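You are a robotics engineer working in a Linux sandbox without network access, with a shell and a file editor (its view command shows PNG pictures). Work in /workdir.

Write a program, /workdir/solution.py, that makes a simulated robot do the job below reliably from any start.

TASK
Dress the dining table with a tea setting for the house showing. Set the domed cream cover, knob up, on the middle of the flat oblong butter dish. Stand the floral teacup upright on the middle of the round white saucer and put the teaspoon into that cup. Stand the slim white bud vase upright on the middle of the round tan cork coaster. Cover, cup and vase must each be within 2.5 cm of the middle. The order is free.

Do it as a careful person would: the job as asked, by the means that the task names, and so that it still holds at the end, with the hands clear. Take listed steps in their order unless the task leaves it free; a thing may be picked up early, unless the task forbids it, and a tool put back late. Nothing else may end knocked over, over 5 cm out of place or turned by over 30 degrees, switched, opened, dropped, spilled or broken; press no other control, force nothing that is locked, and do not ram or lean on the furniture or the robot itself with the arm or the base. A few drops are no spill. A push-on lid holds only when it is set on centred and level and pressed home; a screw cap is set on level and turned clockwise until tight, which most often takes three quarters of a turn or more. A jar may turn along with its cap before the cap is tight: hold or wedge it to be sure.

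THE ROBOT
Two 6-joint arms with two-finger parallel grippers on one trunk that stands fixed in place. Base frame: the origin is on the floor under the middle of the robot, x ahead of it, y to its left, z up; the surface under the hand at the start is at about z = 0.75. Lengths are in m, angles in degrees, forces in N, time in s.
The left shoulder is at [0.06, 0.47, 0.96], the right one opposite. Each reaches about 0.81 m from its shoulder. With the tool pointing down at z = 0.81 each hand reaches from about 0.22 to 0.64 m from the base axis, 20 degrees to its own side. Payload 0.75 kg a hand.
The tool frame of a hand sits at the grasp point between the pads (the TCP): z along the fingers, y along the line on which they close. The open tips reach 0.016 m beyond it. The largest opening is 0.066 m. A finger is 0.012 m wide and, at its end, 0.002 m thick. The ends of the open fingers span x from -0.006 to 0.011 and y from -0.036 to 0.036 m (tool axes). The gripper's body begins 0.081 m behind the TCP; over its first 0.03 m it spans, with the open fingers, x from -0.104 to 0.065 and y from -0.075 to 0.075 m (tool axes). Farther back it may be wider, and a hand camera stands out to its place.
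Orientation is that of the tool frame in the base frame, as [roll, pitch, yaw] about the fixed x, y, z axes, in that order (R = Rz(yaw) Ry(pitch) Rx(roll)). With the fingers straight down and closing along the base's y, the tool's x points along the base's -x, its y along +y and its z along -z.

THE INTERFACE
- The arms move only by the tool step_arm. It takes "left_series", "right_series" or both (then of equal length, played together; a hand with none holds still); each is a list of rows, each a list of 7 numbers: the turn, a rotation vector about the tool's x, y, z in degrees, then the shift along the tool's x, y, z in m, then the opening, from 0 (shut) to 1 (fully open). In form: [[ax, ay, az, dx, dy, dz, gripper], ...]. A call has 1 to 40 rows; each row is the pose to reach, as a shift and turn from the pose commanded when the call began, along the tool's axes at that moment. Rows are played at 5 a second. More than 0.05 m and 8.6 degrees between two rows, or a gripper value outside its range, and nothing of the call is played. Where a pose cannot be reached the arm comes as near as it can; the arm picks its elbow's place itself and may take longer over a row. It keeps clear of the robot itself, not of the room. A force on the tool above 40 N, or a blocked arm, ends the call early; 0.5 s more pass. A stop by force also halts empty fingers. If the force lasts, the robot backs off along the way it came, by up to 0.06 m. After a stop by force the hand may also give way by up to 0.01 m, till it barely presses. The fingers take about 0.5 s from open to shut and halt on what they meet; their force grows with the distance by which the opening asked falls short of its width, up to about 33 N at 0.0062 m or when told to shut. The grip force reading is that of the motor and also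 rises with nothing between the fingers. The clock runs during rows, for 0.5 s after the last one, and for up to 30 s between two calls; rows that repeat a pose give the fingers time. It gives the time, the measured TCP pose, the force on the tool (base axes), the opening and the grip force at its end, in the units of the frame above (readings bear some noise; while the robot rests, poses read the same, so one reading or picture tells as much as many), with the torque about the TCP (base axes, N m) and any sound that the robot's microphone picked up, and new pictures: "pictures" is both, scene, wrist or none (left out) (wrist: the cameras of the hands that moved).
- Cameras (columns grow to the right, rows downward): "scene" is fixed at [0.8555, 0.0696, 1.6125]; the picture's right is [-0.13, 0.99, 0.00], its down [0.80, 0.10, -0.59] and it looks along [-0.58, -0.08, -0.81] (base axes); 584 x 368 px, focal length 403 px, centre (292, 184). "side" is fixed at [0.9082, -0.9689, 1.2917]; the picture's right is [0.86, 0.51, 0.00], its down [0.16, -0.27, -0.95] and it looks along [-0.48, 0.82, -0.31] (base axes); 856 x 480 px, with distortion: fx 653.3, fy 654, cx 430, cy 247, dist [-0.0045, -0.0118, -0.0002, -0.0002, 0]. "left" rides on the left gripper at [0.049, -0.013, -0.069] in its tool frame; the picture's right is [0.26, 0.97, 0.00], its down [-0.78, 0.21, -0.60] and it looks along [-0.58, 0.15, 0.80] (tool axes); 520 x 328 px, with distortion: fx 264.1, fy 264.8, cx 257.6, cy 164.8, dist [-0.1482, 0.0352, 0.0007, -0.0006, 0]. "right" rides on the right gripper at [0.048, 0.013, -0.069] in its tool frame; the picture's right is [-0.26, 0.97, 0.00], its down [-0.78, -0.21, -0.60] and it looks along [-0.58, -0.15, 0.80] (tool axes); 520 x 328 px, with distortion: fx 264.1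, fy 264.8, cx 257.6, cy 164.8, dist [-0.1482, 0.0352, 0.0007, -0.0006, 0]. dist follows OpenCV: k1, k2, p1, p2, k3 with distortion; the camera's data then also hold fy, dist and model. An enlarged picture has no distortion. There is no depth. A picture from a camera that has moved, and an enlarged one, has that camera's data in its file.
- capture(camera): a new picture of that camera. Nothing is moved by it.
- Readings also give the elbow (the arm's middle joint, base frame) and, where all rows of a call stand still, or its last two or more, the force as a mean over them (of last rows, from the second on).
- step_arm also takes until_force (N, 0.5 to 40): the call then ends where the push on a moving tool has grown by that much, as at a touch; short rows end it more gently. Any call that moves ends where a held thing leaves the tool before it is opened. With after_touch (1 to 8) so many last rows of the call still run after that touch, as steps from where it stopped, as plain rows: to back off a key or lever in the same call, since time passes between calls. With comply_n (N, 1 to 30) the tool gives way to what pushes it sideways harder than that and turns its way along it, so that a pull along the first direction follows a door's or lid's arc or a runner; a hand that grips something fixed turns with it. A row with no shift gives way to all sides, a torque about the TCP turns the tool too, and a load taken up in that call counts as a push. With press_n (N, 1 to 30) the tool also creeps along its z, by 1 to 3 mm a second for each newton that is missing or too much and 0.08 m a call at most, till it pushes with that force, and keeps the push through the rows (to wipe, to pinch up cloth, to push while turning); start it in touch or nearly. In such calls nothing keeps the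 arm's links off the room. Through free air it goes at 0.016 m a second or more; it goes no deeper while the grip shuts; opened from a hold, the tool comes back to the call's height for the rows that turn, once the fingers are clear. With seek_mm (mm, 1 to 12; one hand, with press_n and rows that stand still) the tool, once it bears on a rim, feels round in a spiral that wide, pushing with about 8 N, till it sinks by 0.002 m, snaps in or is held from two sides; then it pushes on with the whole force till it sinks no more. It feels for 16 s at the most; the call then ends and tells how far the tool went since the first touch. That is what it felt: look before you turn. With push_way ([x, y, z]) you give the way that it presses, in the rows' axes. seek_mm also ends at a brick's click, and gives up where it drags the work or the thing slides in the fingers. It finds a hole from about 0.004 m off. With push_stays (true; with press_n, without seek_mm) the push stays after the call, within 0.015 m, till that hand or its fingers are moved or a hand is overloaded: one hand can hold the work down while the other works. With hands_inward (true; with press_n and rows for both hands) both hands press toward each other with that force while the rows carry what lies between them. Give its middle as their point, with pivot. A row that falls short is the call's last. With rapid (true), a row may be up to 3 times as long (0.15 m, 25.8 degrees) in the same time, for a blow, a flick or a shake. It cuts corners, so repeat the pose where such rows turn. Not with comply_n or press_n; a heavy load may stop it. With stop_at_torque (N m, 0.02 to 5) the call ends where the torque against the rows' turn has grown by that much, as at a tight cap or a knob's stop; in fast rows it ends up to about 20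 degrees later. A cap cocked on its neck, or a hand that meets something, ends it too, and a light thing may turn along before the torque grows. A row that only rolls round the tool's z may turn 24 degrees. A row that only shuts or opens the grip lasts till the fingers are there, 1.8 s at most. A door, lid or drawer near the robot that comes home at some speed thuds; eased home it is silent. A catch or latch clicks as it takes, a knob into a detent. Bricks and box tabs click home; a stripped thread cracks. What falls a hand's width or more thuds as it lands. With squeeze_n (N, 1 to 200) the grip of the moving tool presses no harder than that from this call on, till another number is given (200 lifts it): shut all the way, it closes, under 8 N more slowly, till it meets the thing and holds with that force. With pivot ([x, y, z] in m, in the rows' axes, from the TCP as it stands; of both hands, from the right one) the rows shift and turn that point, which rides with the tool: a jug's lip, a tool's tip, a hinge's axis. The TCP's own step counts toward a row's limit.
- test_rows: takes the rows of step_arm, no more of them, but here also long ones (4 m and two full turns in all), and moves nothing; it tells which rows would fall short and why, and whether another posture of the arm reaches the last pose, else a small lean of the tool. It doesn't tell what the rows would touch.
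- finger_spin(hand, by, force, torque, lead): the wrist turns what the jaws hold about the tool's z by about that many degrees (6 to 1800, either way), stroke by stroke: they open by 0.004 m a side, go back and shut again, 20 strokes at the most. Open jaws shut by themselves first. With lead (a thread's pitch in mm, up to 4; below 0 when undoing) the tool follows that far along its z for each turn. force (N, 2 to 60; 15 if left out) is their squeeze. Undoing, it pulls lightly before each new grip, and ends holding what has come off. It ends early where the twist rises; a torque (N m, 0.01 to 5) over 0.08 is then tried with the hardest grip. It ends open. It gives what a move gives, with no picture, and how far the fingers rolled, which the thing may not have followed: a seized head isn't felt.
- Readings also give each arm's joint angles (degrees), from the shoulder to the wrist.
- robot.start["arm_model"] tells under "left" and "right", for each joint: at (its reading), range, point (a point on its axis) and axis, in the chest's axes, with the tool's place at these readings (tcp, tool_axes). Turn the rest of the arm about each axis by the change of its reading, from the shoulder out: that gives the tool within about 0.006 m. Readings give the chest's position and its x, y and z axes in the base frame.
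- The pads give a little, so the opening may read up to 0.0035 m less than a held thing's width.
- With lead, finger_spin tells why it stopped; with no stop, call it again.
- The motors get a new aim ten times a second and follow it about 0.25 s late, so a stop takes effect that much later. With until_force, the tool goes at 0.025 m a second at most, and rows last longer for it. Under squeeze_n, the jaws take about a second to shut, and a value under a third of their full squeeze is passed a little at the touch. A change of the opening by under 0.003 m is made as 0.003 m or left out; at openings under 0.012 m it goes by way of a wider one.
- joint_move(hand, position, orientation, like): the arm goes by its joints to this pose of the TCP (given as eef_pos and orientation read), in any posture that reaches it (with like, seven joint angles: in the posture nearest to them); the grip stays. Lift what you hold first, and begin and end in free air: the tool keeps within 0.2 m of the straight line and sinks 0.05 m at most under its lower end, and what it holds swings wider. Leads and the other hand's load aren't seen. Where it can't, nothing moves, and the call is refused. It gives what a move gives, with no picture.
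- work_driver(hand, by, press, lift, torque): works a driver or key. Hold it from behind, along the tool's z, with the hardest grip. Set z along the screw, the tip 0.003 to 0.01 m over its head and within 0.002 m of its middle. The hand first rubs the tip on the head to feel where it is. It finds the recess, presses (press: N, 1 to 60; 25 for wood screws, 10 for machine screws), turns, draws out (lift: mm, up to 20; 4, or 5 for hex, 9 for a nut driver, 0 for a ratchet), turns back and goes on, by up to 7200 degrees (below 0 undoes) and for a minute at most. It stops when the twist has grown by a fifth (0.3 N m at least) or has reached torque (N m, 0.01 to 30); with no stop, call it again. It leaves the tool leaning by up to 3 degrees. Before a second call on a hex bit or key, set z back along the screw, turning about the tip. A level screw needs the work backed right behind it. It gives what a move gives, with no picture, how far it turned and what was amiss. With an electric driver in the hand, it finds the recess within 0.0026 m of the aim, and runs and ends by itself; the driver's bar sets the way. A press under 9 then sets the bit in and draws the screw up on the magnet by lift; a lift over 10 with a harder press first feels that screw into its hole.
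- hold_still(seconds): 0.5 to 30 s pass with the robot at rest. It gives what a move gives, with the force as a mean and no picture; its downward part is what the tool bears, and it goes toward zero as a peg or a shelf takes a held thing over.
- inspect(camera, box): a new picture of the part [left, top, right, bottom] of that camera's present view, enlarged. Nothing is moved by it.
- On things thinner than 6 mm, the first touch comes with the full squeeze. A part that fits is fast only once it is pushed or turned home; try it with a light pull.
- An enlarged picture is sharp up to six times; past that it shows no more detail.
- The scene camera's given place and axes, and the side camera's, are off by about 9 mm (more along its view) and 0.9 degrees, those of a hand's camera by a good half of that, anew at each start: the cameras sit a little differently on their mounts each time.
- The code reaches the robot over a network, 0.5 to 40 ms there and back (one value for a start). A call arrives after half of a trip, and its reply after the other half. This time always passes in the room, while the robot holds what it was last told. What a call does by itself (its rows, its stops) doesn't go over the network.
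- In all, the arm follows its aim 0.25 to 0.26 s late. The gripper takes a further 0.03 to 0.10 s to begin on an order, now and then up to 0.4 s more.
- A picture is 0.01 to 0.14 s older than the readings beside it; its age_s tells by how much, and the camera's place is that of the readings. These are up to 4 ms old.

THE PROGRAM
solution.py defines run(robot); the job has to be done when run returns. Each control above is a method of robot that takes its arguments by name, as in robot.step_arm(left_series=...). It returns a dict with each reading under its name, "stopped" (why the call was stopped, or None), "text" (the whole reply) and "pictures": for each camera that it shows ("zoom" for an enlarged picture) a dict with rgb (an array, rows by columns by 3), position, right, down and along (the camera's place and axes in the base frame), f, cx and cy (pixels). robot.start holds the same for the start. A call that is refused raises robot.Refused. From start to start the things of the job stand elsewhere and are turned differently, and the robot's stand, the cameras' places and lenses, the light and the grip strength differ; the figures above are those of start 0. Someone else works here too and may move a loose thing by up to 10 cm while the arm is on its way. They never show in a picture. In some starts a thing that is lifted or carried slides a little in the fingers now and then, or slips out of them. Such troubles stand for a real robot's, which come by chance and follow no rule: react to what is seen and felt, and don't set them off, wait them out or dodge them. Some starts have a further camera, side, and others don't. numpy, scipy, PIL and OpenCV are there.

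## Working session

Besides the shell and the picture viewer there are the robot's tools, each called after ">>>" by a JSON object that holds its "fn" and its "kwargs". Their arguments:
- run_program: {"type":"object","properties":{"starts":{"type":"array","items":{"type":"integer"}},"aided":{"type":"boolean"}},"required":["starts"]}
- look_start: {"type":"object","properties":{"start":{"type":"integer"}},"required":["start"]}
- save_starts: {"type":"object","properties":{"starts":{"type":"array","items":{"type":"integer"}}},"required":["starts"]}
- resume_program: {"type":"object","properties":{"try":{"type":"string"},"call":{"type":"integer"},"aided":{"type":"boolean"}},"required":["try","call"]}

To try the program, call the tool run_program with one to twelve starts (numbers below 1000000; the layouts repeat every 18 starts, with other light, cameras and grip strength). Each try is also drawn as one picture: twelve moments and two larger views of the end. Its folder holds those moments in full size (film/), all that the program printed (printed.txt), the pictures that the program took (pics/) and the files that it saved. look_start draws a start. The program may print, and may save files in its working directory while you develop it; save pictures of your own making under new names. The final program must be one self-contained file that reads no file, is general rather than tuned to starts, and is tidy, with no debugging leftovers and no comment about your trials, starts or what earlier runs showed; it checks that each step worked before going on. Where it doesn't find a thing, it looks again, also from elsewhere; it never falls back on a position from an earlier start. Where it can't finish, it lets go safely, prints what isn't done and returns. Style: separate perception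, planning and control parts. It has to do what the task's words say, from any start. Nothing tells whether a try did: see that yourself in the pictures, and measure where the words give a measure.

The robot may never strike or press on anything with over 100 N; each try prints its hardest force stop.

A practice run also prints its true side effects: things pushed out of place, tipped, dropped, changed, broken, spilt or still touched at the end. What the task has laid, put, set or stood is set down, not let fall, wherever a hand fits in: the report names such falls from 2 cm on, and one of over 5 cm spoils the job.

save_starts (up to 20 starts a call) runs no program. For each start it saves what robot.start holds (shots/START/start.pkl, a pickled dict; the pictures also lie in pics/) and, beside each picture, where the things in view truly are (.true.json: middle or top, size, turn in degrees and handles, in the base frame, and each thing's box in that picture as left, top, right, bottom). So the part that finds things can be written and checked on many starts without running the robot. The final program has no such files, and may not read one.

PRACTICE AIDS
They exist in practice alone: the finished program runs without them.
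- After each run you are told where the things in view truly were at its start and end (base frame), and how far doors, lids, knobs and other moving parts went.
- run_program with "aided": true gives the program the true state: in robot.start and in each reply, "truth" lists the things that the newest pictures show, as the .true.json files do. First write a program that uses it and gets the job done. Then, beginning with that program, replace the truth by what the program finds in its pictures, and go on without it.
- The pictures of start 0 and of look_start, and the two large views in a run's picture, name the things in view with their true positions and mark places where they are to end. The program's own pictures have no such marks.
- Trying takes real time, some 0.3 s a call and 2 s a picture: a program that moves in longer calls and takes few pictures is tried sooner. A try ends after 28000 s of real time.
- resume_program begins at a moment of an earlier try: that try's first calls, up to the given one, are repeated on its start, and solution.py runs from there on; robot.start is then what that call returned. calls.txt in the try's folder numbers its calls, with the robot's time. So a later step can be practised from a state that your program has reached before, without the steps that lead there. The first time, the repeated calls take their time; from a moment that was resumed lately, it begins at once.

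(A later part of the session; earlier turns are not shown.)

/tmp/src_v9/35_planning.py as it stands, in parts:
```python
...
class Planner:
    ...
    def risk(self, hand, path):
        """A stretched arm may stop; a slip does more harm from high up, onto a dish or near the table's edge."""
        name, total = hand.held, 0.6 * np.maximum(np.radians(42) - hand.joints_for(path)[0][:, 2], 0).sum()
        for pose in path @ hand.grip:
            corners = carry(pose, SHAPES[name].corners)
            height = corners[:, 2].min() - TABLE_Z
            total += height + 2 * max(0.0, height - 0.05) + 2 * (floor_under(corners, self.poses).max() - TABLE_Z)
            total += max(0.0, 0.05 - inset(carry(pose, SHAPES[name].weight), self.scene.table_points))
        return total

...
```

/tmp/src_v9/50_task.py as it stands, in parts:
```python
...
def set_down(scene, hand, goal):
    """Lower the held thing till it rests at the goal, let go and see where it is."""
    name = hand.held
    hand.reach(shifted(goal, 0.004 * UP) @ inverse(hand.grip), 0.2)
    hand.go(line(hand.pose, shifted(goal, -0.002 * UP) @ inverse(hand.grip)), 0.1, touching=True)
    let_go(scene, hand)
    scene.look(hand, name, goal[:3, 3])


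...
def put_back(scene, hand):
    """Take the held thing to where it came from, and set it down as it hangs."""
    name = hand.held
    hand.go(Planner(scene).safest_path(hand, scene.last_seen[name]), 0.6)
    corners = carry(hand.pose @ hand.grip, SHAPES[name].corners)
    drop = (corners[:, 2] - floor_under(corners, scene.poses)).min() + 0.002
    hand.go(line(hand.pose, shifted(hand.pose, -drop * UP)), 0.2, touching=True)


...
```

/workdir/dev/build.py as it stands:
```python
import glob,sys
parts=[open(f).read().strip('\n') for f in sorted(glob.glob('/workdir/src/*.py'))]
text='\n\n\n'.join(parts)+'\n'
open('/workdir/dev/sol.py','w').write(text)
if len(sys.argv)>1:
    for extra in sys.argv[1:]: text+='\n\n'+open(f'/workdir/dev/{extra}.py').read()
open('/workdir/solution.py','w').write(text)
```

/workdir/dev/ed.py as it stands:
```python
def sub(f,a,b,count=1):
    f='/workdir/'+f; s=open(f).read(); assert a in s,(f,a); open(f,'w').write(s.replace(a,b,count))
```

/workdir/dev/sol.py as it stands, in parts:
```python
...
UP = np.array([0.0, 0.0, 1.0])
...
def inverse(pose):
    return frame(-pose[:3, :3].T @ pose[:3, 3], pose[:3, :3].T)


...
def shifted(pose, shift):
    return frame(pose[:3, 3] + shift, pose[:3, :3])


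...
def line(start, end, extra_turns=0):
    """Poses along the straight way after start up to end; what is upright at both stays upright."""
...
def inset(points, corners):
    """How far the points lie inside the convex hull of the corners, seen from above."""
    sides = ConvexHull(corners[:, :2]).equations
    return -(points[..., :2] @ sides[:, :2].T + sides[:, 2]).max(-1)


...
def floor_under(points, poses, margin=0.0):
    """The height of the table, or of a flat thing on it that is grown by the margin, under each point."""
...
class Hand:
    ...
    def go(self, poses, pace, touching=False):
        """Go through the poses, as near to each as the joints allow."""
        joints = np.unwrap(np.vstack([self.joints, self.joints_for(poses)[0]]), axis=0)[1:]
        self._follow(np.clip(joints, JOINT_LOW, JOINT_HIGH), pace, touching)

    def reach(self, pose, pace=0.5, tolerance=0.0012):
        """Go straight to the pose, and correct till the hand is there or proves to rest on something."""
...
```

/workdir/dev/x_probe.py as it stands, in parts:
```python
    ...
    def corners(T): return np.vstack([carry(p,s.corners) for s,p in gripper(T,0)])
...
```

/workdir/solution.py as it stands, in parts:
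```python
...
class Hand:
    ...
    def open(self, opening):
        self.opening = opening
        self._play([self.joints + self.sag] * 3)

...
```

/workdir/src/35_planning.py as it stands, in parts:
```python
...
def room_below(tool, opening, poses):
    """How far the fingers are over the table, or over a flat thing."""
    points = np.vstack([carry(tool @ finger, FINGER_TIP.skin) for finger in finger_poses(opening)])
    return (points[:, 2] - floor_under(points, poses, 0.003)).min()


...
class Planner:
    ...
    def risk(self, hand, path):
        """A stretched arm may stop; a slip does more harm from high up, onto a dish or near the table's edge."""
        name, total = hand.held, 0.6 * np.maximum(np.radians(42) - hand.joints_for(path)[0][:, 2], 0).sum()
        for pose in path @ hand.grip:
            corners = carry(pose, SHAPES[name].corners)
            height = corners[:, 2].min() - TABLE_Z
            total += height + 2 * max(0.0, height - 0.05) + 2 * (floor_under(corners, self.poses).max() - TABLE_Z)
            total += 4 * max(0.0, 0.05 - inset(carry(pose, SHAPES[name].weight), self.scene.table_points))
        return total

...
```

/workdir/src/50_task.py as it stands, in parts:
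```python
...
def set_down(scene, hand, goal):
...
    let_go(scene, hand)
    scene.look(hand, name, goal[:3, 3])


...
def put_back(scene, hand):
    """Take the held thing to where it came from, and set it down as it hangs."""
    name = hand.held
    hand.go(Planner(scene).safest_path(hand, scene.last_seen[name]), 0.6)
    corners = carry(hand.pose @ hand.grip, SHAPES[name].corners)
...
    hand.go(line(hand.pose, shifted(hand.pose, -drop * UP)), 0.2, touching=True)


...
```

```bash
cd /workdir && export OMP_NUM_THREADS=1 && python3 - <<'EOF'
import sys; sys.path.insert(0,'dev')
from ed import sub
sub('src/50_task.py', '''    """Lower the held thing till it rests at the goal, let go and see where it is."""
    name = hand.held
    hand.reach(shifted(goal, 0.004 * UP) @ inverse(hand.grip), 0.2)
    hand.go(line(hand.pose, shifted(goal, -0.002 * UP) @ inverse(hand.grip)), 0.1, touching=True)
''', '''    """Lower the held thing till it rests at the goal, or the fingertips do, let go and see where it is."""
    name, tool = hand.held, goal @ inverse(hand.grip)
    tool = shifted(tool, max(0.0, -room_below(tool, hand.width, scene.poses)) * UP)
    hand.reach(shifted(tool, 0.004 * UP), 0.2)
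    hand.go(line(hand.pose, shifted(tool, -0.002 * UP)), 0.1, touching=True)
''')
sub('src/50_task.py', '''    drop = (corners[:, 2] - floor_under(corners, scene.poses)).min() + 0.002
''', '''    drop = min((corners[:, 2] - floor_under(corners, scene.poses)).min() + 0.002,
               room_below(hand.pose, hand.width, scene.poses))
''')
sub('src/35_planning.py', '''            total += max(0.0, 0.05 - inset(''', '''            total += 4 * max(0.0, 0.05 - inset(''')
EOF
cat src/20_perception.py src/30_kinematics.py
```

```text
# ======================================================================================
# Perception: outlines against edges
# ======================================================================================

EDGE_NOISE = 2.0         # pixels; large, since neighbouring points of an outline err alike
SPOT = 0.12              # the side of a square of the table that is searched in one go


class Belief:
    """A pose whose twist from the prior is Gaussian. A fit changes pose and covariance.

    doubt is the prior's covariance, or its six standard deviations.
    """

    def __init__(self, pose, doubt=np.ones(6)):
        self.pose = self.prior = pose
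        self.covariance = self.doubt = np.diag(doubt ** 2) if doubt.ndim == 1 else doubt
        self.weight = np.linalg.inv(self.doubt)


def camera_pose(picture):
    axes = np.c_[picture["right"], picture["down"], picture["along"]]
    return frame(picture["position"], Rotation.from_matrix(axes).as_matrix())


class View:
    """A picture without distortion, with its camera at carrier.pose @ mount.

    Its screens may stand in front of the things. Each is a solid, its pose on the carrier and a margin.
    Its change, if it has one, is the contrast with an earlier picture of the same fixed camera.
    """

    def __init__(self, picture, carrier, mount=np.eye(4)):
        self.carrier, self.mount, self.screens, self.change = carrier, mount, [], None
        self.focal, self.centre = picture["f"], np.array([picture["cx"], picture["cy"]]) - 0.5
        rgb = picture["rgb"]
        valid = np.ones(rgb.shape[:2], np.uint8)
        if picture.get("dist") is not None:
            border = np.array([40, 20])
            lens = self._matrix(picture.get("fy", self.focal))
            self.centre = self.centre + border
            size = tuple(int(n) for n in np.array(rgb.shape[1::-1]) + 2 * border)
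            maps = cv2.initUndistortRectifyMap(lens, np.asarray(picture["dist"], float), None,
                                               self._matrix(self.focal), size, cv2.CV_32FC1)
            valid = cv2.remap(valid, *maps, cv2.INTER_NEAREST)
            rgb = cv2.remap(rgb, *maps, cv2.INTER_CUBIC, borderMode=cv2.BORDER_REPLICATE)
        self.valid = cv2.erode(valid, np.ones((7, 7), np.uint8), borderValue=0)
        self.image = cv2.GaussianBlur(rgb.astype(np.float32), (0, 0), 0.8)
        self._directions, self._contrasts = {}, {}

    def _matrix(self, focal_y):
        return np.array([[self.focal, 0, self.centre[0]], [0, focal_y, self.centre[1]], [0, 0, 1]])

    @property
    def pose(self):
        return self.carrier.pose @ self.mount

    def screened(self, bodies, margin):
        self.screens = self.screens + [(solid, inverse(self.carrier.pose) @ pose, margin) for solid, pose in bodies]
        return self

    def project(self, local):
        """Pixels of points that are given in the camera's frame."""
        return self.centre.astype(local.dtype) + self.focal * local[..., :2] / np.maximum(local[..., 2:], 0.005)

    def pixels(self, points):
        return self.project(carry(inverse(self.pose), points))

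    def pixel_size(self, point):
        return max(carry(inverse(self.pose), point)[2], 0.05) / self.focal

    def shows(self, points, others=()):
        """For each point, whether it is in the picture and neither the robot nor other bodies hide it."""
        seen = sample(self.valid, self.pixels(points)[None], cv2.INTER_NEAREST)[0] > 0
        screens = [(solid, self.carrier.pose @ pose, margin) for solid, pose, margin in self.screens]
        eye = self.pose[:3, 3]
        for solid, pose, margin in screens + [(solid, pose, 0.002) for solid, pose in others]:
            if seen.any():
                back = inverse(pose)
                seen[seen] = ~solid.hides(carry(back, eye), carry(back, points[seen]), margin)
        return seen

    def without(self, poses):
        """A mask of the picture without these things, their shadows and the screens."""
        mask = self.valid.copy()
        bodies = [(solid, pose, 0.012) for name in poses for solid, pose in bodies_of(name, poses[name])]
        for solid, pose, margin in bodies + [(solid, self.carrier.pose @ pose, 0) for solid, pose, _ in self.screens]:
            corners = carry(pose, solid.corners)
            if carry(inverse(self.pose), corners)[:, 2].max() > 0.01:
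                points = np.vstack([corners, corners - margin * UP])
                hull = cv2.convexHull(np.clip(self.pixels(points), -9999, 9999).astype(np.int32))
                cv2.fillConvexPoly(mask, hull, 0)
                cv2.polylines(mask, [hull], True, 0, int(margin / self.pixel_size(pose[:3, 3])) + 3)
        return mask

    def directions(self, blur):
        """Per pixel: the edge's direction as a doubled angle, and the direction of growing brightness.

        Both are normalised, so that faint and strong edges count nearly alike and grain hardly at all.
        """
        if blur not in self._directions:
            dx, dy = (cv2.Sobel(self.image, cv2.CV_32F, *order, scale=1 / 8) for order in ((1, 0), (0, 1)))
            energy = (dx * dx + dy * dy).mean(2) + 2.5 ** 2
            maps = np.dstack([(dx * dx - dy * dy).mean(2) / energy, (2 * dx * dy).mean(2) / energy,
                              dx.mean(2) / np.sqrt(energy), dy.mean(2) / np.sqrt(energy)])
            self._directions[blur] = cv2.GaussianBlur(maps * self.valid[..., None], (0, 0), blur)
        return self._directions[blur]

    def contrast_with(self, ground):
        """Per pixel, from 0 to 1: how far its colour stands out from that in another image."""
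        gap = (length(self.image - ground) / (length(ground) + 100)) ** 2
        return cv2.GaussianBlur(gap / (gap + 0.1 ** 2) * self.valid, (0, 0), 0.7)

    def contrast(self, pixel_size):
        """The contrast of each pixel with the few centimetres around it."""
        window = int(np.clip(0.003 / pixel_size, 1, 8)) * 16 + 1
        if window not in self._contrasts:
            ground = cv2.medianBlur(np.clip(self.image, 0, 255).astype(np.uint8), window)
            self._contrasts[window] = self.contrast_with(ground.astype(np.float32))
        return self._contrasts[window]


def sample(image, pixels, method=cv2.INTER_LINEAR):
    if not pixels.size:
        return np.zeros(pixels.shape[:2] + image.shape[2:], image.dtype)
    return cv2.remap(image, np.clip(pixels, -9, 9999).astype(np.float32), None, method)


def depth_inside(polygon, pixels):
    """How far the pixels lie inside a convex polygon."""
    sides = np.roll(polygon, -1, 0) - polygon
    inward = np.c_[-sides[:, 1], sides[:, 0]] / (length(sides)[:, None] + 1e-12)
    return (pixels @ inward.T - np.sum(polygon * inward, 1) + 1e3 * (length(sides) < 1e-6)).min(1)


class Outline:
    """Points of a shape that make edges in a view, with their normals in the picture.

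    The normals point away from the bright side, where that is known.
    """

    def __init__(self, shape, pose, view, count=100):
        local = inverse(view.pose) @ pose
        loops = []
        for corners in [solid.corners for solid in shape.solids] + shape.rims:
            pixels = view.project(carry(local, corners))
            order = cv2.convexHull(pixels.astype(np.float32), returnPoints=False)[:, 0]
            loops.append((corners[order], pixels[order]))
        whole = cv2.convexHull(np.vstack([polygon for _, polygon in loops]).astype(np.float32))
        self.step = np.clip(cv2.arcLength(whole, True) / count, 2.0, 1000 / count)
        points, normals, owners = [], [], []
        for index, (corners, polygon) in enumerate(loops):
            sides = np.roll(polygon, -1, 0) - polygon
            lengths = length(sides) + 1e-9
            ends = np.cumsum(lengths)
            along = np.arange(self.step / 2, ends[-1], self.step)
            side = np.searchsorted(ends, along)
            share = 1 - (ends[side] - along) / lengths[side]
            points.append(corners[side] + share[:, None] * (np.roll(corners, -1, 0) - corners)[side])
            normals.append(np.c_[sides[side, 1], -sides[side, 0]] / lengths[side, None])
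            owners.append(np.full(len(side), index))
        self.points, self.normals, owners = np.vstack(points), np.vstack(normals), np.concatenate(owners)
        mouth = len(shape.solids)
        self.normals[owners > mouth] *= -1
        self.bright = (owners != mouth) & (shape.tone == "white")
        beside = view.project(carry(local, self.points)) + 0.5 * self.normals
        outer = carry(local, self.points)[:, 2] > 0.02
        for index in range(mouth):
            outer &= (owners >= mouth) | (owners == index) | (depth_inside(loops[index][1], beside) < 0)
        if len(loops) > mouth + 1:
            wall = 0.004 / view.pixel_size(pose[:3, 3])
            outer &= (owners <= mouth) | (depth_inside(loops[mouth][1], beside) > wall)
        self.total = np.clip(outer.sum(), 1, 1.5 * count)
        self.keep(outer)

    def keep(self, mask):
        self.points, self.normals, self.bright = self.points[mask], self.normals[mask], self.bright[mask]
        return self

    def agreement(self, view, pixels, blur):
        """How well each row of pixels, one row for each trial pose, runs along edges."""
        x, y = self.normals.T
        doubled, brighter = 1 - 0.5 * self.bright, -0.5 * self.bright
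        wanted = np.c_[doubled * (x * x - y * y), doubled * 2 * x * y, brighter * x, brighter * y]
        found = sample(view.directions(blur), pixels)
        return found.reshape(len(pixels), -1) @ wanted.astype(np.float32).ravel()

    def nearest_edges(self, view, pixels, slack):
        """For each point, the offset along its normal to the likeliest edge, and that edge's weight."""
        offsets = around(3 * slack + 2, 0.5)
        lines = pixels[:, None] + offsets[:, None] * self.normals[:, None]
        tangents = np.c_[-self.normals[:, 1], self.normals[:, 0]][:, None]
        colours = sum(sample(view.image, lines + side * tangents) for side in (-1, 0, 1)) / 3
        fall = colours[:, :-2] - colours[:, 2:]
        strength = length(fall) / np.sqrt(3) * np.where(self.bright[:, None] & (fall.sum(2) < 0), 0.4, 1)
        before, here, after = strength[:, :-2], strength[:, 1:-1], strength[:, 2:]
        peak, offsets = (here > before) & (here >= after), offsets[2:-2]
        best = (peak * np.sqrt(here) * np.exp(-0.5 * (offsets / (1.5 * slack)) ** 2)).argmax(1)
        before, here, after, peak = (a[np.arange(len(best)), best] for a in (before, here, after, peak))
        between = 0.25 * np.clip((before - after) / np.minimum(before - 2 * here + after, -1e-6), -1, 1)
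        return offsets[best] + between, peak * here ** 2 / (here ** 2 + 16)


def upright_bodies(poses, but=None):
    """The bodies of the things that are tall enough to hide others."""
    return [body for name, pose in poses.items() if name != but and not SHAPES[name].flat
            for body in bodies_of(name, pose)]


def seen_outline(view, name, poses, count=100):
    """The part of a thing's outline that the view shows, among the other things at their poses."""
    outline = Outline(SHAPES[name], poses[name], view, count)
    outline.keep(view.shows(carry(poses[name], outline.points), upright_bodies(poses, name)))
    for other in ("dish", "saucer"):   # white before white has no bright side
        if other != name and other in poses and outline.bright.any():
            hull = cv2.convexHull(view.pixels(carry(poses[other], SHAPES[other].corners)).astype(np.float32))[:, 0]
            outline.bright &= depth_inside(hull, view.pixels(carry(poses[name], outline.points))) < 0
    return outline


def leap(belief, matches, blurs=(6, 4, 2.5, 1.5), loads=()):
    """Move a belief to the best of many poses drawn from it, where it is too far off to be adjusted.

    loads are the beliefs of the things that would move along with it.
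    """
    random, pairs = np.random.default_rng(0), [pair for pair in matches() if len(pair[2].points)]
    best, start, reach = np.zeros((1, 6)), belief.pose, 1.4
    for blur in blurs:
        twists = best[random.integers(len(best), size=2500)]
        twists[50:] += reach * random.standard_normal((len(twists) - 50, 6)) @ np.linalg.cholesky(belief.doubt).T
        poses = np.tile(start, (len(twists), 1, 1))
        poses[:, :3, :3] = Rotation.from_rotvec(twists[:, 3:]).as_matrix() @ start[:3, :3]
        poses[:, :3, 3] += twists[:, :3]
        scores = -0.2 * np.sum(twists @ belief.weight * twists, 1)
        for view, owner, outline in pairs:
            if owner is belief or owner in loads:
                local = inverse(view.pose) @ poses @ (inverse(start) @ owner.pose)
            else:
                local = inverse(view.mount) @ np.linalg.inv(poses) @ owner.pose
            local = local.astype(np.float32)
            points = outline.points.astype(np.float32) @ local[:, :3, :3].swapaxes(1, 2) + local[:, None, :3, 3]
            scores += outline.agreement(view, view.project(points), blur)
        best, reach = twists[np.argsort(-scores)[:60]], 0.3 * reach
    belief.pose = nudged(start, best[0])


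def adjust(free, matches, slacks):
    """Move the free beliefs till outlines lie on edges.

    matches() lists (view, belief, outline). slacks are the pixel errors expected, one for each round.
    """
    size = 6 * len(free)
    slots = {belief: np.arange(6) + 6 * index for index, belief in enumerate(free)}
    unused = np.arange(6) + size
    for slack in slacks:
        normal, pull = np.zeros((size + 6, size + 6)), np.zeros(size + 6)
        for belief, slot in slots.items():
            normal[np.ix_(slot, slot)] += belief.weight
            pull[slot] -= belief.weight @ difference(belief.pose, belief.prior)
        for view, belief, outline in matches():
            if len(outline.points) < 4:
                continue
            points = carry(belief.pose, outline.points)
            local = carry(inverse(view.pose), points)
            offsets, weights = outline.nearest_edges(view, view.project(local), slack)
            weights = weights / (1 + (offsets / slack) ** 2) ** 1.5 / EDGE_NOISE ** 2
            slope = np.c_[outline.normals, -np.sum(outline.normals * local[:, :2], 1) / local[:, 2]]
            slope = (slope * view.focal / local[:, 2:]) @ view.pose[:3, :3].T
            jacobian = np.c_[slope, np.cross(points - belief.pose[:3, 3], slope),
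                             -slope, -np.cross(points - view.carrier.pose[:3, 3], slope)]
            slot = np.r_[slots.get(belief, unused), slots.get(view.carrier, unused)]
            normal[np.ix_(slot, slot)] += jacobian.T @ (jacobian * weights[:, None])
            pull[slot] += jacobian.T @ (weights * offsets)
        covariance = np.linalg.inv(normal[:size, :size])
        step = covariance @ pull[:size]
        for belief, slot in slots.items():
            belief.pose = nudged(belief.pose, step[slot])
            belief.covariance = covariance[np.ix_(slot, slot)]


def matcher(views, beliefs, others):
    """The matches of the things that have beliefs; the other things only hide them."""
    def matches():
        poses = {**others, **{name: belief.pose for name, belief in beliefs.items()}}
        return [(view, belief, seen_outline(view, name, poses)) for view in views for name, belief in beliefs.items()]
    return matches


def true_mount(picture, mount, opening):
    """Where a hand camera truly sits, from the fingers in its picture."""
    belief = Belief(mount, spread(0.005, 0.25))
    view, tips = View(picture, belief), [Belief(pose) for pose in finger_poses(opening)]

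    def matches():
        outlines = [Outline(FINGER_TIP, tip.pose, view) for tip in tips]
        return [(view, tip, outline.keep(outline.points[:, 2] > -0.028)) for tip, outline in zip(tips, outlines)]
    leap(belief, matches, (2.5, 1.5, 1, 1))
    adjust([belief], matches, (3, 3, 2, 2, 1.5, 1.5, 1))
    return belief.pose


def evidence(view, name, poses):
    """The share of a thing's outline that the view shows, and the share of that which lies on edges."""
    outline = seen_outline(view, name, poses)
    if len(outline.points) < 8:
        return 0.0, 0.0
    pixels = view.pixels(carry(poses[name], outline.points))
    slack = np.clip(0.0008 / view.pixel_size(poses[name][:3, 3]), 0.7, 3.0)
    lines = pixels[:, None] + np.linspace(-slack, slack, 5)[:, None] * outline.normals[:, None]
    x, y = outline.normals.T[:, :, None]
    found = sample(view.directions(0.5), lines)
    along = (found[..., 0] * (x * x - y * y) + found[..., 1] * 2 * x * y).max(1)
    offsets, weights = outline.nearest_edges(view, pixels, 2.0 * slack)
    on_edge = np.clip(along / 0.6, 0, 1) * np.where(weights > 0, np.exp(-0.5 * (offsets / (2 * slack)) ** 2), 0)
    return min(1.0, len(outline.points) / outline.total), float(on_edge.mean())


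def support(views, name, poses):
    """The same over several views: the sum of the shares shown, and the mean share on edges."""
    shown, on_edges = np.transpose([evidence(view, name, poses) for view in views])
    return shown.sum(), shown @ on_edges / max(shown.sum(), 1e-6)


def explained(view, name, poses):
    """The length of a thing's outline that lies on edges, beyond what would by chance."""
    outline = seen_outline(view, name, poses)
    seen = len(outline.points) * outline.step * view.pixel_size(poses[name][:3, 3])
    return seen * (evidence(view, name, poses)[1] - 0.4)


def seen_from_close(views, name, poses):
    return any(view.pixel_size(poses[name][:3, 3]) < 0.0016 and evidence(view, name, poses)[0] > 0.15 for view in views)


def slid_lengthwise(views, name, poses):
    """The best pose along a thin thing's own length, where its edges hardly guide an adjustment."""
    def score(shift):
        return support(views, name, {**poses, name: poses[name] @ frame((shift, 0, 0))})[1] - abs(shift)
    return poses[name] @ frame((max(around(0.016, 0.002), key=score), 0, 0))


def crowding(view, name, poses):
    """The share of a thing's picture that other things take up too."""
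    free = view.without({other: pose for other, pose in poses.items() if other != name})
    return 1 - sample(free, view.pixels(carry(poses[name], SHAPES[name].skin))[None], cv2.INTER_NEAREST).mean()


def within_outline(view, image, name, poses):
    """Samples of an image of the view's size, from where it shows the thing."""
    skin = SHAPES[name].skin
    points = carry(poses[name], 0.8 * skin + 0.2 * skin.mean(0))
    return sample(image, view.pixels(points[view.shows(points, upright_bodies(poses, name))])[None])[0]


def tone_match(view, name, poses):
    """How well the colour within the outline suits the thing, up to 1; lenient, since cameras have colour casts."""
    colours = within_outline(view, view.image, name, poses)
    if SHAPES[name].tone == "dark or shiny" or len(colours) < 20:
        return 1.0
    red, _, blue = np.median(colours, 0)
    warmth = (red - blue) / (red + 10)
    if SHAPES[name].tone == "tan":
        return np.interp(warmth, (0.0, 0.14), (0.7, 1))
    return np.interp(warmth, (0.16, 0.36), (1, 0.7))


def novelty(view, name, poses):
    """How much the view has changed within the thing's outline, from 0 to 1."""
    changes = [] if view.change is None else within_outline(view, view.change, name, poses)
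    return np.mean(changes) if len(changes) else 0.0


def spoon_score(view, contrast, pose, moves):
    """For each move of the spoon, how much its bowl and its stem stand out, against what lies around them."""
    def mean(xs, ys, z):
        local = carry(inverse(view.pose) @ pose, grid(xs, ys, [z]) / 1000).astype(np.float32)
        return sample(contrast, view.project(local + moves)).mean(1)
    bowl = mean((32, 42, 52, 62), (-7, 0, 7), 8) - mean((35, 47, 60), (-25, 25), 4)
    stem = (mean((-66, -56, -46, -36), [0], 2) + mean((-25, -12, 0, 12), [0], 8)) / 2
    stem -= mean((-60, -35, -10, 10), (-15, 15), 2)
    beyond = mean((-105, -95, -85, 85, 95, 105), (-3, 3), 2)
    return bowl + stem - 0.5 * abs(bowl - stem) - beyond


def search(view, name, rest, spots, others, keep=4):
    """The best poses for a thing that lies as rest says, at any yaw near any of the spots."""
    shape = SHAPES[name]
    period = shape.period if tilt_of(rest) < 1 else 360
    yaws = np.arange(0, period, 30 if name == "cup" else 8) if period else [0]
    screens, to_camera, trials = upright_bodies(others), inverse(view.pose), []
    unclaimed = view.without(others if name == "spoon" else {})
    for x, y in spots:
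        size = view.pixel_size((x, y, TABLE_Z))
        blur = 1.5 if size > 0.0012 else 3.0
        step = max(0.003, 1.5 * blur * size)
        shifts = grid(around(SPOT / 2, step), around(SPOT / 2, step), [0])
        shifts = shifts[view.shows(shifts + (x, y, TABLE_Z + shape.height / 2), screens) | shape.flat]
        if not view.shows(shifts + (x, y, TABLE_Z + shape.height / 2)).any():
            continue
        moves = (shifts @ to_camera[:3, :3].T).astype(np.float32)[:, None]
        contrast = view.contrast(size) * unclaimed if name == "spoon" and view.change is None else view.change
        for yaw in yaws:
            pose = standing(x, y, yaw) @ rest
            outline = Outline(shape, pose, view, 50)
            if len(outline.points):
                local = carry(to_camera @ pose, outline.points).astype(np.float32)
                scores = outline.agreement(view, view.project(local + moves), blur) / outline.total
                if name == "spoon":
                    scores = scores + spoon_score(view, contrast, pose, moves)
                trials.append((scores.max(), shifted(pose, shifts[scores.argmax()])))
    best = []
    for _, pose in sorted(trials, key=lambda trial: -trial[0]):
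        if len(best) < keep and all(length(pose[:3, 3] - other[:3, 3]) > 0.025 or
                                    abs(wrapped(yaw_of(pose) - yaw_of(other), period or 1)) > 25 for other in best):
            best.append(pose)
    return best
# ======================================================================================
# Kinematics
# ======================================================================================

TOOL_IN_LINK = np.array([[0, 0, 1], [0, 1, 0], [-1, 0, 0]], float)
JOINT_LOW = np.radians([-150, 9, 8, -165, 12, -168])
JOINT_HIGH = np.radians([150, 150, 150, 165, 120, 168])


def about(axis, angles):
    """Rotation matrices about one axis (0, 1 or 2) for an array of angles in radians."""
    first, second = (axis + 1) % 3, (axis + 2) % 3
    matrices = np.zeros(np.shape(angles) + (3, 3))
    matrices[..., axis, axis] = 1
    matrices[..., first, first] = matrices[..., second, second] = np.cos(angles)
    matrices[..., second, first], matrices[..., first, second] = np.sin(angles), -np.sin(angles)
    return matrices


class Arm:
    """Joints, in radians: heading, elevation, elbow bend, forearm roll, wrist pitch, tool roll."""

    def __init__(self, start, side):
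        model = start["arm_model"][side]
        shoulder, elbow, wrist = (np.array(model["point"][joint]) for joint in (1, 3, 5))
        self.shoulder = np.array(start["chest position"]) + shoulder @ np.array(start["chest axes"])
        self.upper, self.fore, self.hand = length([elbow - shoulder, wrist - elbow, model["tcp"] - wrist])

    def links(self, joints):
        """The poses of upper arm, forearm and tool."""
        heading, elevation, bend, roll, pitch, twist = joints
        upper = frame(self.shoulder, about(2, heading) @ about(1, -elevation))
        fore = upper @ frame((self.upper, 0, 0), about(1, bend))
        wrist = fore @ frame((self.fore, 0, 0), about(0, roll) @ about(1, pitch) @ about(0, twist))
        return upper, fore, wrist @ frame((self.hand, 0, 0), TOOL_IN_LINK)

    def tool(self, joints):
        return self.links(joints)[2]

    def wrist_offset(self, tools):
        return tools[..., :3, 3] - self.hand * tools[..., :3, 2] - self.shoulder

    def spare_reach(self, tools):
        return self.upper + self.fore - length(self.wrist_offset(tools))

    def joints(self, tools):
        """The joints, elbow up, for one tool pose or an array of them."""
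        x, y, z = np.moveaxis(self.wrist_offset(tools), -1, 0)
        cosine = (x * x + y * y + z * z - self.upper ** 2 - self.fore ** 2) / (2 * self.upper * self.fore)
        heading, bend = np.arctan2(y, x), np.arccos(np.clip(cosine, -1, 1))
        elevation = np.arctan2(z, np.hypot(x, y)) + np.arctan2(self.fore * np.sin(bend),
                                                               self.upper + self.fore * np.cos(bend))
        wrist = about(1, elevation - bend) @ about(2, -heading) @ tools[..., :3, :3] @ TOOL_IN_LINK.T
        return np.stack([heading, elevation, bend, np.arctan2(wrist[..., 1, 0], -wrist[..., 2, 0]),
                         np.arccos(np.clip(wrist[..., 0, 0], -1, 1)),
                         np.arctan2(wrist[..., 0, 1], wrist[..., 0, 2])], -1)
```

```bash
cd /workdir && export OMP_NUM_THREADS=1 && python3 dev/build.py && python3 - <<'EOF'
import ast, re, collections
src=open('solution.py').read(); tree=ast.parse(src)
print('lines',src.count('\n'),'long',[i+1 for i,l in enumerate(src.split('\n')) if len(l)>120])
loads=collections.Counter()
for n in ast.walk(tree):
    if isinstance(n,ast.Name) and isinstance(n.ctx,ast.Load): loads[n.id]+=1
    if isinstance(n,ast.Attribute) and isinstance(n.ctx,ast.Load): loads[n.attr]+=1
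for n in ast.walk(tree):
    if isinstance(n,(ast.FunctionDef,ast.ClassDef)) and not loads[n.name] and not n.name.startswith('__'): print('unused def',n.name)
    if isinstance(n,ast.Name) and isinstance(n.ctx,ast.Store) and not loads[n.id] and n.id!='_': print('unused name',n.id,n.lineno)
    if isinstance(n,ast.Attribute) and isinstance(n.ctx,ast.Store) and not loads[n.attr]: print('unused attr',n.attr,n.lineno)
    if isinstance(n,ast.FunctionDef):
        used={x.id for x in ast.walk(n) if isinstance(x,ast.Name) and isinstance(x.ctx,ast.Load)}
        for a in n.args.args:
            if a.arg not in used and a.arg!='self': print('unused arg',n.name,a.arg)
        for x in ast.walk(n):
            if isinstance(x,ast.Name) and isinstance(x.ctx,ast.Store) and x.id not in used and x.id!='_': print('unused local',n.name,x.id)
print(re.findall(r'.*(?:truth|open\(|pickle|debug|TODO|start \d).*',src))
EOF
sed -n 108,118p solution.py
```

```text
lines 1985 long []
unused local strain elevation
unused def run
['        """Bring a camera\'s belief near the truth: by the resting things, and by its hand\'s load in other views."""', '    def open(self, opening):', '        hand.open(min(hand.width + 0.03, FULL_OPENING))', '    hand.open(opening)']
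    """Evenly spaced numbers from -reach to reach, with zero among them."""
    count = int(round(reach / step))
    return np.arange(-count, count + 1) * step


# ======================================================================================
# Models of the things and of the robot (sizes in mm)
# ======================================================================================

class Solid:
    """The convex hull of some points."""
```

>>> {"fn": "run_program", "kwargs": {"starts": [200,201,202,203,204,205,206,207,208,209,210,211]}}

```text
start 200: the program ran to its end; ended at 330 s after 198 calls; force stops 0; side effects: none; picture: runs/032_start200/film.png
truly, at the start (base frame, m): butter dish lid middle [0.566, 0.16, 0.787], turned 90.0 degrees; butter dish top [0.56, -0.138, 0.756], turned 14.0 degrees; floral teacup middle [0.402, 0.188, 0.783], turned 0.0 degrees; saucer top [0.35, 0.001, 0.755], turned -18.0 degrees; teaspoon middle [0.336, -0.228, 0.757], turned -85.0 degrees; bud vase middle [0.551, -0.29, 0.825], turned -82.0 degrees; coaster top [0.418, -0.385, 0.756], turned 77.0 degrees; coaster middle [0.418, -0.385, 0.753], turned 77.0 degrees; butter dish middle [0.56, -0.138, 0.758], turned 14.0 degrees; gold-rimmed saucer middle [0.35, 0.001, 0.759], turned -18.0 degrees
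truly, at the end (base frame, m): butter dish lid middle [0.56, -0.135, 0.794], turned 14.0 degrees; butter dish top [0.56, -0.138, 0.756], turned 14.0 degrees; floral teacup middle [0.361, 0.0, 0.788], turned 2.0 degrees; saucer top [0.35, 0.001, 0.755], turned -18.0 degrees; teaspoon middle [0.318, 0.005, 0.81], turned -15.0 degrees; bud vase middle [0.417, -0.385, 0.831], turned -81.0 degrees; coaster top [0.418, -0.385, 0.756], turned 77.0 degrees; coaster middle [0.418, -0.385, 0.753], turned 77.0 degrees
done: set the cover on the butter dish
done: stand the cup on the saucer
done: put the spoon into the cup
done: stand the vase on the coaster

start 201: the program ran to its end; ended at 242 s after 149 calls; force stops 0; side effects: none; picture: runs/032_start201/film.png
truly, at the start (base frame, m): butter dish lid middle [0.529, 0.281, 0.787], turned 90.0 degrees; butter dish top [0.54, 0.031, 0.756], turned 90.0 degrees; floral teacup middle [0.329, 0.23, 0.783], turned 0.0 degrees; saucer top [0.378, 0.059, 0.755], turned -3.0 degrees; teaspoon middle [0.37, -0.049, 0.757], turned 0.0 degrees; bud vase middle [0.472, -0.234, 0.825], turned -177.0 degrees; coaster top [0.27, -0.177, 0.756], turned 97.0 degrees; coaster middle [0.27, -0.177, 0.753], turned 97.0 degrees; gold-rimmed saucer middle [0.378, 0.059, 0.759], turned -3.0 degrees; butter dish middle [0.54, 0.031, 0.758], turned 90.0 degrees
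truly, at the end (base frame, m): butter dish lid middle [0.54, 0.03, 0.794], turned 90.0 degrees; butter dish top [0.54, 0.031, 0.756], turned 90.0 degrees; floral teacup middle [0.389, 0.056, 0.788], turned -1.0 degrees; saucer top [0.378, 0.059, 0.755], turned -3.0 degrees; teaspoon middle [0.344, 0.057, 0.811], turned 2.0 degrees; bud vase middle [0.27, -0.177, 0.831], turned -177.0 degrees; coaster top [0.27, -0.177, 0.756], turned 96.0 degrees; coaster middle [0.27, -0.177, 0.753], turned 96.0 degrees
done: set the cover on the butter dish
done: stand the cup on the saucer
done: put the spoon into the cup
done: stand the vase on the coaster

start 202: the program ran to its end; ended at 283 s after 162 calls; force stops 0; side effects: none; picture: runs/032_start202/film.png
truly, at the start (base frame, m): butter dish lid middle [0.524, 0.231, 0.787], turned 90.0 degrees; butter dish top [0.59, 0.04, 0.756], turned 90.0 degrees; floral teacup middle [0.35, 0.291, 0.783], turned 0.0 degrees; saucer top [0.36, 0.097, 0.755], turned 178.0 degrees; teaspoon middle [0.378, -0.053, 0.757], turned 180.0 degrees; bud vase middle [0.512, -0.23, 0.825], turned -20.0 degrees; coaster top [0.312, -0.139, 0.756], turned -102.0 degrees; coaster middle [0.312, -0.139, 0.753], turned -102.0 degrees; gold-rimmed saucer middle [0.36, 0.097, 0.759], turned 178.0 degrees; butter dish middle [0.59, 0.04, 0.758], turned 90.0 degrees
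truly, at the end (base frame, m): butter dish lid middle [0.59, 0.039, 0.794], turned 90.0 degrees; butter dish top [0.59, 0.04, 0.756], turned 90.0 degrees; floral teacup middle [0.37, 0.093, 0.788], turned -13.0 degrees; saucer top [0.36, 0.097, 0.755], turned 178.0 degrees; teaspoon middle [0.356, 0.126, 0.81], turned -88.0 degrees; bud vase middle [0.312, -0.139, 0.831], turned -19.0 degrees; coaster top [0.312, -0.139, 0.756], turned -102.0 degrees
the table has changed on the way to the cover
done: set the cover on the butter dish
done: stand the cup on the saucer
done: put the spoon into the cup
done: stand the vase on the coaster

start 203: the program ran to its end; ended at 349 s after 211 calls; force stops 0; side effects: none; picture: runs/032_start203/film.png
truly, at the start (base frame, m): butter dish lid middle [0.537, 0.227, 0.787], turned 90.0 degrees; butter dish top [0.568, -0.087, 0.756], turned 98.0 degrees; floral teacup middle [0.378, 0.209, 0.783], turned 0.0 degrees; saucer top [0.327, 0.008, 0.755], turned 141.0 degrees; teaspoon middle [0.37, -0.152, 0.757], turned 0.0 degrees; bud vase middle [0.519, -0.273, 0.825], turned 120.0 degrees; coaster top [0.311, -0.293, 0.756], turned -179.0 degrees; gold-rimmed saucer middle [0.327, 0.008, 0.759], turned 141.0 degrees; coaster middle [0.311, -0.293, 0.753], turned -179.0 degrees; butter dish middle [0.568, -0.087, 0.758], turned 98.0 degrees
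truly, at the end (base frame, m): butter dish lid middle [0.57, -0.086, 0.794], turned 98.0 degrees; butter dish top [0.568, -0.087, 0.756], turned 98.0 degrees; floral teacup middle [0.338, 0.005, 0.788], turned -10.0 degrees; saucer top [0.327, 0.008, 0.755], turned 141.0 degrees; teaspoon middle [0.301, 0.026, 0.81], turned -39.0 degrees; bud vase middle [0.31, -0.293, 0.831], turned 123.0 degrees; coaster top [0.311, -0.293, 0.756], turned -179.0 degrees; coaster middle [0.311, -0.293, 0.753], turned -179.0 degrees
the table has changed on the way to the cup
done: set the cover on the butter dish
done: stand the cup on the saucer
done: put the spoon into the cup
done: stand the vase on the coaster

start 204: the program ran to its end; ended at 660 s after 362 calls; force stops 2, the hardest at 60 N; side effects: none; picture: runs/032_start204/film.png
truly, at the start (base frame, m): butter dish lid middle [0.619, 0.186, 0.787], turned 90.0 degrees; butter dish top [0.59, -0.097, 0.756], turned 90.0 degrees; floral teacup middle [0.45, 0.132, 0.783], turned 0.0 degrees; saucer top [0.432, -0.145, 0.755], turned -170.0 degrees; teaspoon middle [0.291, -0.179, 0.757], turned 96.0 degrees; bud vase middle [0.594, -0.241, 0.825], turned -5.0 degrees; coaster top [0.47, -0.366, 0.756], turned -157.0 degrees; gold-rimmed saucer middle [0.432, -0.145, 0.759], turned -170.0 degrees; coaster middle [0.47, -0.366, 0.753], turned -157.0 degrees; butter dish middle [0.59, -0.097, 0.758], turned 90.0 degrees
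truly, at the end (base frame, m): butter dish lid middle [0.593, -0.095, 0.794], turned -89.0 degrees; butter dish top [0.59, -0.097, 0.756], turned 90.0 degrees; floral teacup middle [0.442, -0.148, 0.788], turned -33.0 degrees; saucer top [0.432, -0.145, 0.755], turned -170.0 degrees; teaspoon middle [0.421, -0.17, 0.811], turned 67.0 degrees; bud vase middle [0.47, -0.365, 0.831], turned -7.0 degrees; coaster top [0.47, -0.366, 0.756], turned -157.0 degrees; coaster middle [0.47, -0.366, 0.753], turned -157.0 degrees
the table has changed on the way to the cover
the right arm did not finish a move: stopped in row 24 (right hand): the held thing left the tool; the commanded pose is now the measured one
the cover has slipped from the fingers
the right arm did not finish a move: stopped in row 7 (right hand): the held thing left the tool; the commanded pose is now the measured one
the spoon has slipped from the fingers
the right arm did not finish a move: stopped in row 7 (right hand): the force on the tool passed its limit at 40 N (the readings are from after the stop); the commanded pose is now the measured one
the right arm did not finish a move: stopped in row 2 (right hand): the force on the tool passed its limit at 60 N (the readings are from after the stop); the commanded pose is now the measured one
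done: set the cover on the butter dish
done: stand the cup on the saucer
done: put the spoon into the cup
done: stand the vase on the coaster

start 205: the program ran to its end; ended at 381 s after 228 calls; force stops 0; side effects: none; picture: runs/032_start205/film.png
truly, at the start (base frame, m): butter dish lid middle [0.537, 0.187, 0.787], turned 90.0 degrees; butter dish top [0.574, -0.064, 0.756], turned 84.0 degrees; floral teacup middle [0.38, 0.136, 0.783], turned 0.0 degrees; saucer top [0.363, -0.024, 0.755], turned 103.0 degrees; teaspoon middle [0.347, -0.163, 0.757], turned -178.0 degrees; bud vase middle [0.564, -0.222, 0.825], turned 8.0 degrees; coaster top [0.428, -0.266, 0.756], turned 100.0 degrees; gold-rimmed saucer middle [0.363, -0.024, 0.759], turned 103.0 degrees; coaster middle [0.428, -0.266, 0.753], turned 100.0 degrees; butter dish middle [0.574, -0.064, 0.758], turned 84.0 degrees
truly, at the end (base frame, m): butter dish lid middle [0.574, -0.073, 0.794], turned 84.0 degrees; butter dish top [0.574, -0.064, 0.756], turned 84.0 degrees; floral teacup middle [0.374, -0.023, 0.788], turned 1.0 degrees; saucer top [0.363, -0.024, 0.755], turned 103.0 degrees; teaspoon middle [0.381, -0.045, 0.81], turned 137.0 degrees; bud vase middle [0.425, -0.266, 0.831], turned 5.0 degrees; coaster top [0.428, -0.266, 0.756], turned 100.0 degrees; coaster middle [0.428, -0.266, 0.753], turned 100.0 degrees
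the table has changed on the way to the cup
the table has changed on the way to the spoon
done: set the cover on the butter dish
done: stand the cup on the saucer
done: put the spoon into the cup
done: stand the vase on the coaster

start 206: the program ran to its end; ended at 312 s after 183 calls; force stops 0; side effects: none; picture: runs/032_start206/film.png
truly, at the start (base frame, m): butter dish lid middle [0.511, 0.257, 0.787], turned 90.0 degrees; butter dish top [0.582, -0.093, 0.756], turned 87.0 degrees; floral teacup middle [0.301, 0.218, 0.783], turned 0.0 degrees; saucer top [0.366, -0.019, 0.755], turned 4.0 degrees; teaspoon middle [0.388, -0.15, 0.757], turned -172.0 degrees; bud vase middle [0.592, -0.29, 0.825], turned 162.0 degrees; coaster top [0.413, -0.302, 0.756], turned 163.0 degrees; gold-rimmed saucer middle [0.366, -0.019, 0.759], turned 4.0 degrees; coaster middle [0.413, -0.302, 0.753], turned 163.0 degrees; butter dish middle [0.582, -0.093, 0.758], turned 87.0 degrees
truly, at the end (base frame, m): butter dish lid middle [0.585, -0.092, 0.794], turned 87.0 degrees; butter dish top [0.582, -0.093, 0.756], turned 87.0 degrees; floral teacup middle [0.376, -0.02, 0.788], turned 1.0 degrees; saucer top [0.366, -0.019, 0.755], turned 4.0 degrees; teaspoon middle [0.392, -0.011, 0.811], turned -164.0 degrees; bud vase middle [0.411, -0.305, 0.831], turned 166.0 degrees; coaster top [0.413, -0.302, 0.756], turned 163.0 degrees; coaster middle [0.413, -0.302, 0.753], turned 163.0 degrees
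done: set the cover on the butter dish
done: stand the cup on the saucer
done: put the spoon into the cup
done: stand the vase on the coaster

start 207: the program ran to its end; ended at 319 s after 180 calls; force stops 0; side effects: none; picture: runs/032_start207/film.png
truly, at the start (base frame, m): butter dish lid middle [0.705, 0.13, 0.787], turned 90.0 degrees; butter dish top [0.59, -0.042, 0.756], turned 90.0 degrees; floral teacup middle [0.428, 0.163, 0.783], turned 0.0 degrees; saucer top [0.44, -0.012, 0.755], turned 0.0 degrees; teaspoon middle [0.321, -0.168, 0.757], turned 109.0 degrees; bud vase middle [0.587, -0.192, 0.825], turned 31.0 degrees; coaster top [0.444, -0.235, 0.756], turned 34.0 degrees; gold-rimmed saucer middle [0.44, -0.012, 0.759], turned 0.0 degrees; coaster middle [0.444, -0.235, 0.753], turned 34.0 degrees; butter dish middle [0.59, -0.042, 0.758], turned 90.0 degrees
truly, at the end (base frame, m): butter dish lid middle [0.592, -0.044, 0.794], turned 90.0 degrees; butter dish top [0.59, -0.042, 0.756], turned 90.0 degrees; floral teacup middle [0.45, -0.013, 0.788], turned 1.0 degrees; saucer top [0.44, -0.012, 0.755], turned 0.0 degrees; teaspoon middle [0.462, 0.001, 0.81], turned -154.0 degrees; bud vase middle [0.442, -0.235, 0.831], turned 29.0 degrees; coaster top [0.444, -0.235, 0.756], turned 34.0 degrees; coaster middle [0.444, -0.235, 0.753], turned 34.0 degrees
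the table has changed on the way to the cup
done: set the cover on the butter dish
done: stand the cup on the saucer
done: put the spoon into the cup
done: stand the vase on the coaster

start 208: the program ran to its end; ended at 294 s after 163 calls; force stops 0; side effects: none; picture: runs/032_start208/film.png
truly, at the start (base frame, m): butter dish lid middle [0.634, 0.251, 0.787], turned 90.0 degrees; butter dish top [0.59, 0.041, 0.756], turned 90.0 degrees; floral teacup middle [0.457, 0.249, 0.783], turned 0.0 degrees; saucer top [0.366, 0.062, 0.755], turned 147.0 degrees; teaspoon middle [0.348, -0.109, 0.757], turned -148.0 degrees; bud vase middle [0.588, -0.134, 0.825], turned -85.0 degrees; coaster top [0.404, -0.251, 0.756], turned -140.0 degrees; gold-rimmed saucer middle [0.366, 0.062, 0.759], turned 147.0 degrees; coaster middle [0.404, -0.251, 0.753], turned -140.0 degrees
truly, at the end (base frame, m): butter dish lid middle [0.59, 0.042, 0.794], turned 90.0 degrees; butter dish top [0.59, 0.041, 0.756], turned 90.0 degrees; floral teacup middle [0.376, 0.059, 0.788], turned -1.0 degrees; saucer top [0.366, 0.062, 0.755], turned 147.0 degrees; teaspoon middle [0.377, 0.085, 0.81], turned -119.0 degrees; bud vase middle [0.403, -0.249, 0.831], turned -71.0 degrees; coaster top [0.404, -0.251, 0.756], turned -140.0 degrees; coaster middle [0.404, -0.251, 0.753], turned -140.0 degrees
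the table has changed on the way to the cover
done: set the cover on the butter dish
done: stand the cup on the saucer
done: put the spoon into the cup
done: stand the vase on the coaster

start 209: the program ran to its end; ended at 282 s after 173 calls; force stops 0; side effects: none; picture: runs/032_start209/film.png
truly, at the start (base frame, m): butter dish lid middle [0.562, 0.286, 0.787], turned 90.0 degrees; butter dish top [0.59, -0.02, 0.756], turned 90.0 degrees; floral teacup middle [0.332, 0.23, 0.783], turned 0.0 degrees; saucer top [0.338, 0.027, 0.755], turned 65.0 degrees; teaspoon middle [0.42, -0.1, 0.757], turned 0.0 degrees; bud vase middle [0.508, -0.289, 0.825], turned 77.0 degrees; coaster top [0.379, -0.3, 0.756], turned -12.0 degrees; gold-rimmed saucer middle [0.338, 0.027, 0.759], turned 65.0 degrees; coaster middle [0.379, -0.3, 0.753], turned -12.0 degrees
truly, at the end (base frame, m): butter dish lid middle [0.594, -0.021, 0.794], turned 89.0 degrees; butter dish top [0.59, -0.02, 0.756], turned 90.0 degrees; floral teacup middle [0.348, 0.028, 0.788], turned -2.0 degrees; saucer top [0.338, 0.027, 0.755], turned 65.0 degrees; teaspoon middle [0.314, 0.051, 0.811], turned -45.0 degrees; bud vase middle [0.378, -0.302, 0.831], turned 69.0 degrees; coaster top [0.379, -0.3, 0.756], turned -12.0 degrees; coaster middle [0.379, -0.3, 0.753], turned -12.0 degrees
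the table has changed on the way to the cup
done: set the cover on the butter dish
done: stand the cup on the saucer
done: put the spoon into the cup
done: stand the vase on the coaster

start 210: the program ran to its end; ended at 242 s after 148 calls; force stops 0; side effects: none; picture: runs/032_start210/film.png
truly, at the start (base frame, m): butter dish lid middle [0.54, 0.31, 0.787], turned 90.0 degrees; butter dish top [0.582, 0.119, 0.756], turned 83.0 degrees; floral teacup middle [0.331, 0.404, 0.783], turned 0.0 degrees; saucer top [0.39, 0.156, 0.755], turned 0.0 degrees; teaspoon middle [0.331, 0.035, 0.757], turned -179.0 degrees; bud vase middle [0.565, -0.044, 0.825], turned -167.0 degrees; coaster top [0.362, -0.072, 0.756], turned 150.0 degrees; coaster middle [0.362, -0.072, 0.753], turned 150.0 degrees; gold-rimmed saucer middle [0.39, 0.156, 0.759], turned 0.0 degrees; butter dish middle [0.582, 0.119, 0.758], turned 83.0 degrees
truly, at the end (base frame, m): butter dish lid middle [0.582, 0.121, 0.794], turned 82.0 degrees; butter dish top [0.582, 0.119, 0.756], turned 83.0 degrees; floral teacup middle [0.401, 0.155, 0.788], turned -1.0 degrees; saucer top [0.39, 0.156, 0.755], turned 0.0 degrees; teaspoon middle [0.396, 0.187, 0.812], turned -108.0 degrees; bud vase middle [0.361, -0.072, 0.831], turned 173.0 degrees; coaster top [0.362, -0.072, 0.756], turned 150.0 degrees
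done: set the cover on the butter dish
done: stand the cup on the saucer
done: put the spoon into the cup
done: stand the vase on the coaster

start 211: the program ran to its end; ended at 359 s after 193 calls; force stops 0; side effects: none; picture: runs/032_start211/film.png
truly, at the start (base frame, m): butter dish lid middle [0.642, 0.286, 0.787], turned 90.0 degrees; butter dish top [0.59, -0.041, 0.756], turned 90.0 degrees; floral teacup middle [0.349, 0.145, 0.783], turned 0.0 degrees; saucer top [0.434, 0.002, 0.755], turned 85.0 degrees; teaspoon middle [0.326, -0.213, 0.757], turned 71.0 degrees; bud vase middle [0.549, -0.316, 0.825], turned -99.0 degrees; coaster top [0.439, -0.277, 0.756], turned 177.0 degrees; gold-rimmed saucer middle [0.434, 0.002, 0.759], turned 85.0 degrees; butter dish middle [0.59, -0.041, 0.758], turned 90.0 degrees; coaster middle [0.439, -0.277, 0.753], turned 177.0 degrees
truly, at the end (base frame, m): butter dish lid middle [0.594, -0.042, 0.794], turned 89.0 degrees; floral teacup middle [0.445, -0.002, 0.788], turned -21.0 degrees; saucer top [0.434, 0.002, 0.755], turned 85.0 degrees; teaspoon middle [0.456, 0.021, 0.81], turned -144.0 degrees; bud vase middle [0.439, -0.277, 0.831], turned -98.0 degrees; coaster top [0.439, -0.277, 0.756], turned 177.0 degrees; coaster middle [0.439, -0.277, 0.753], turned 177.0 degrees
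the table has changed on the way to the cup
the right arm did not finish a move: stopped in row 7 (right hand): the held thing left the tool; the commanded pose is now the measured one
the spoon has slipped from the fingers
done: set the cover on the butter dish
done: stand the cup on the saucer
done: put the spoon into the cup
done: stand the vase on the coaster
```

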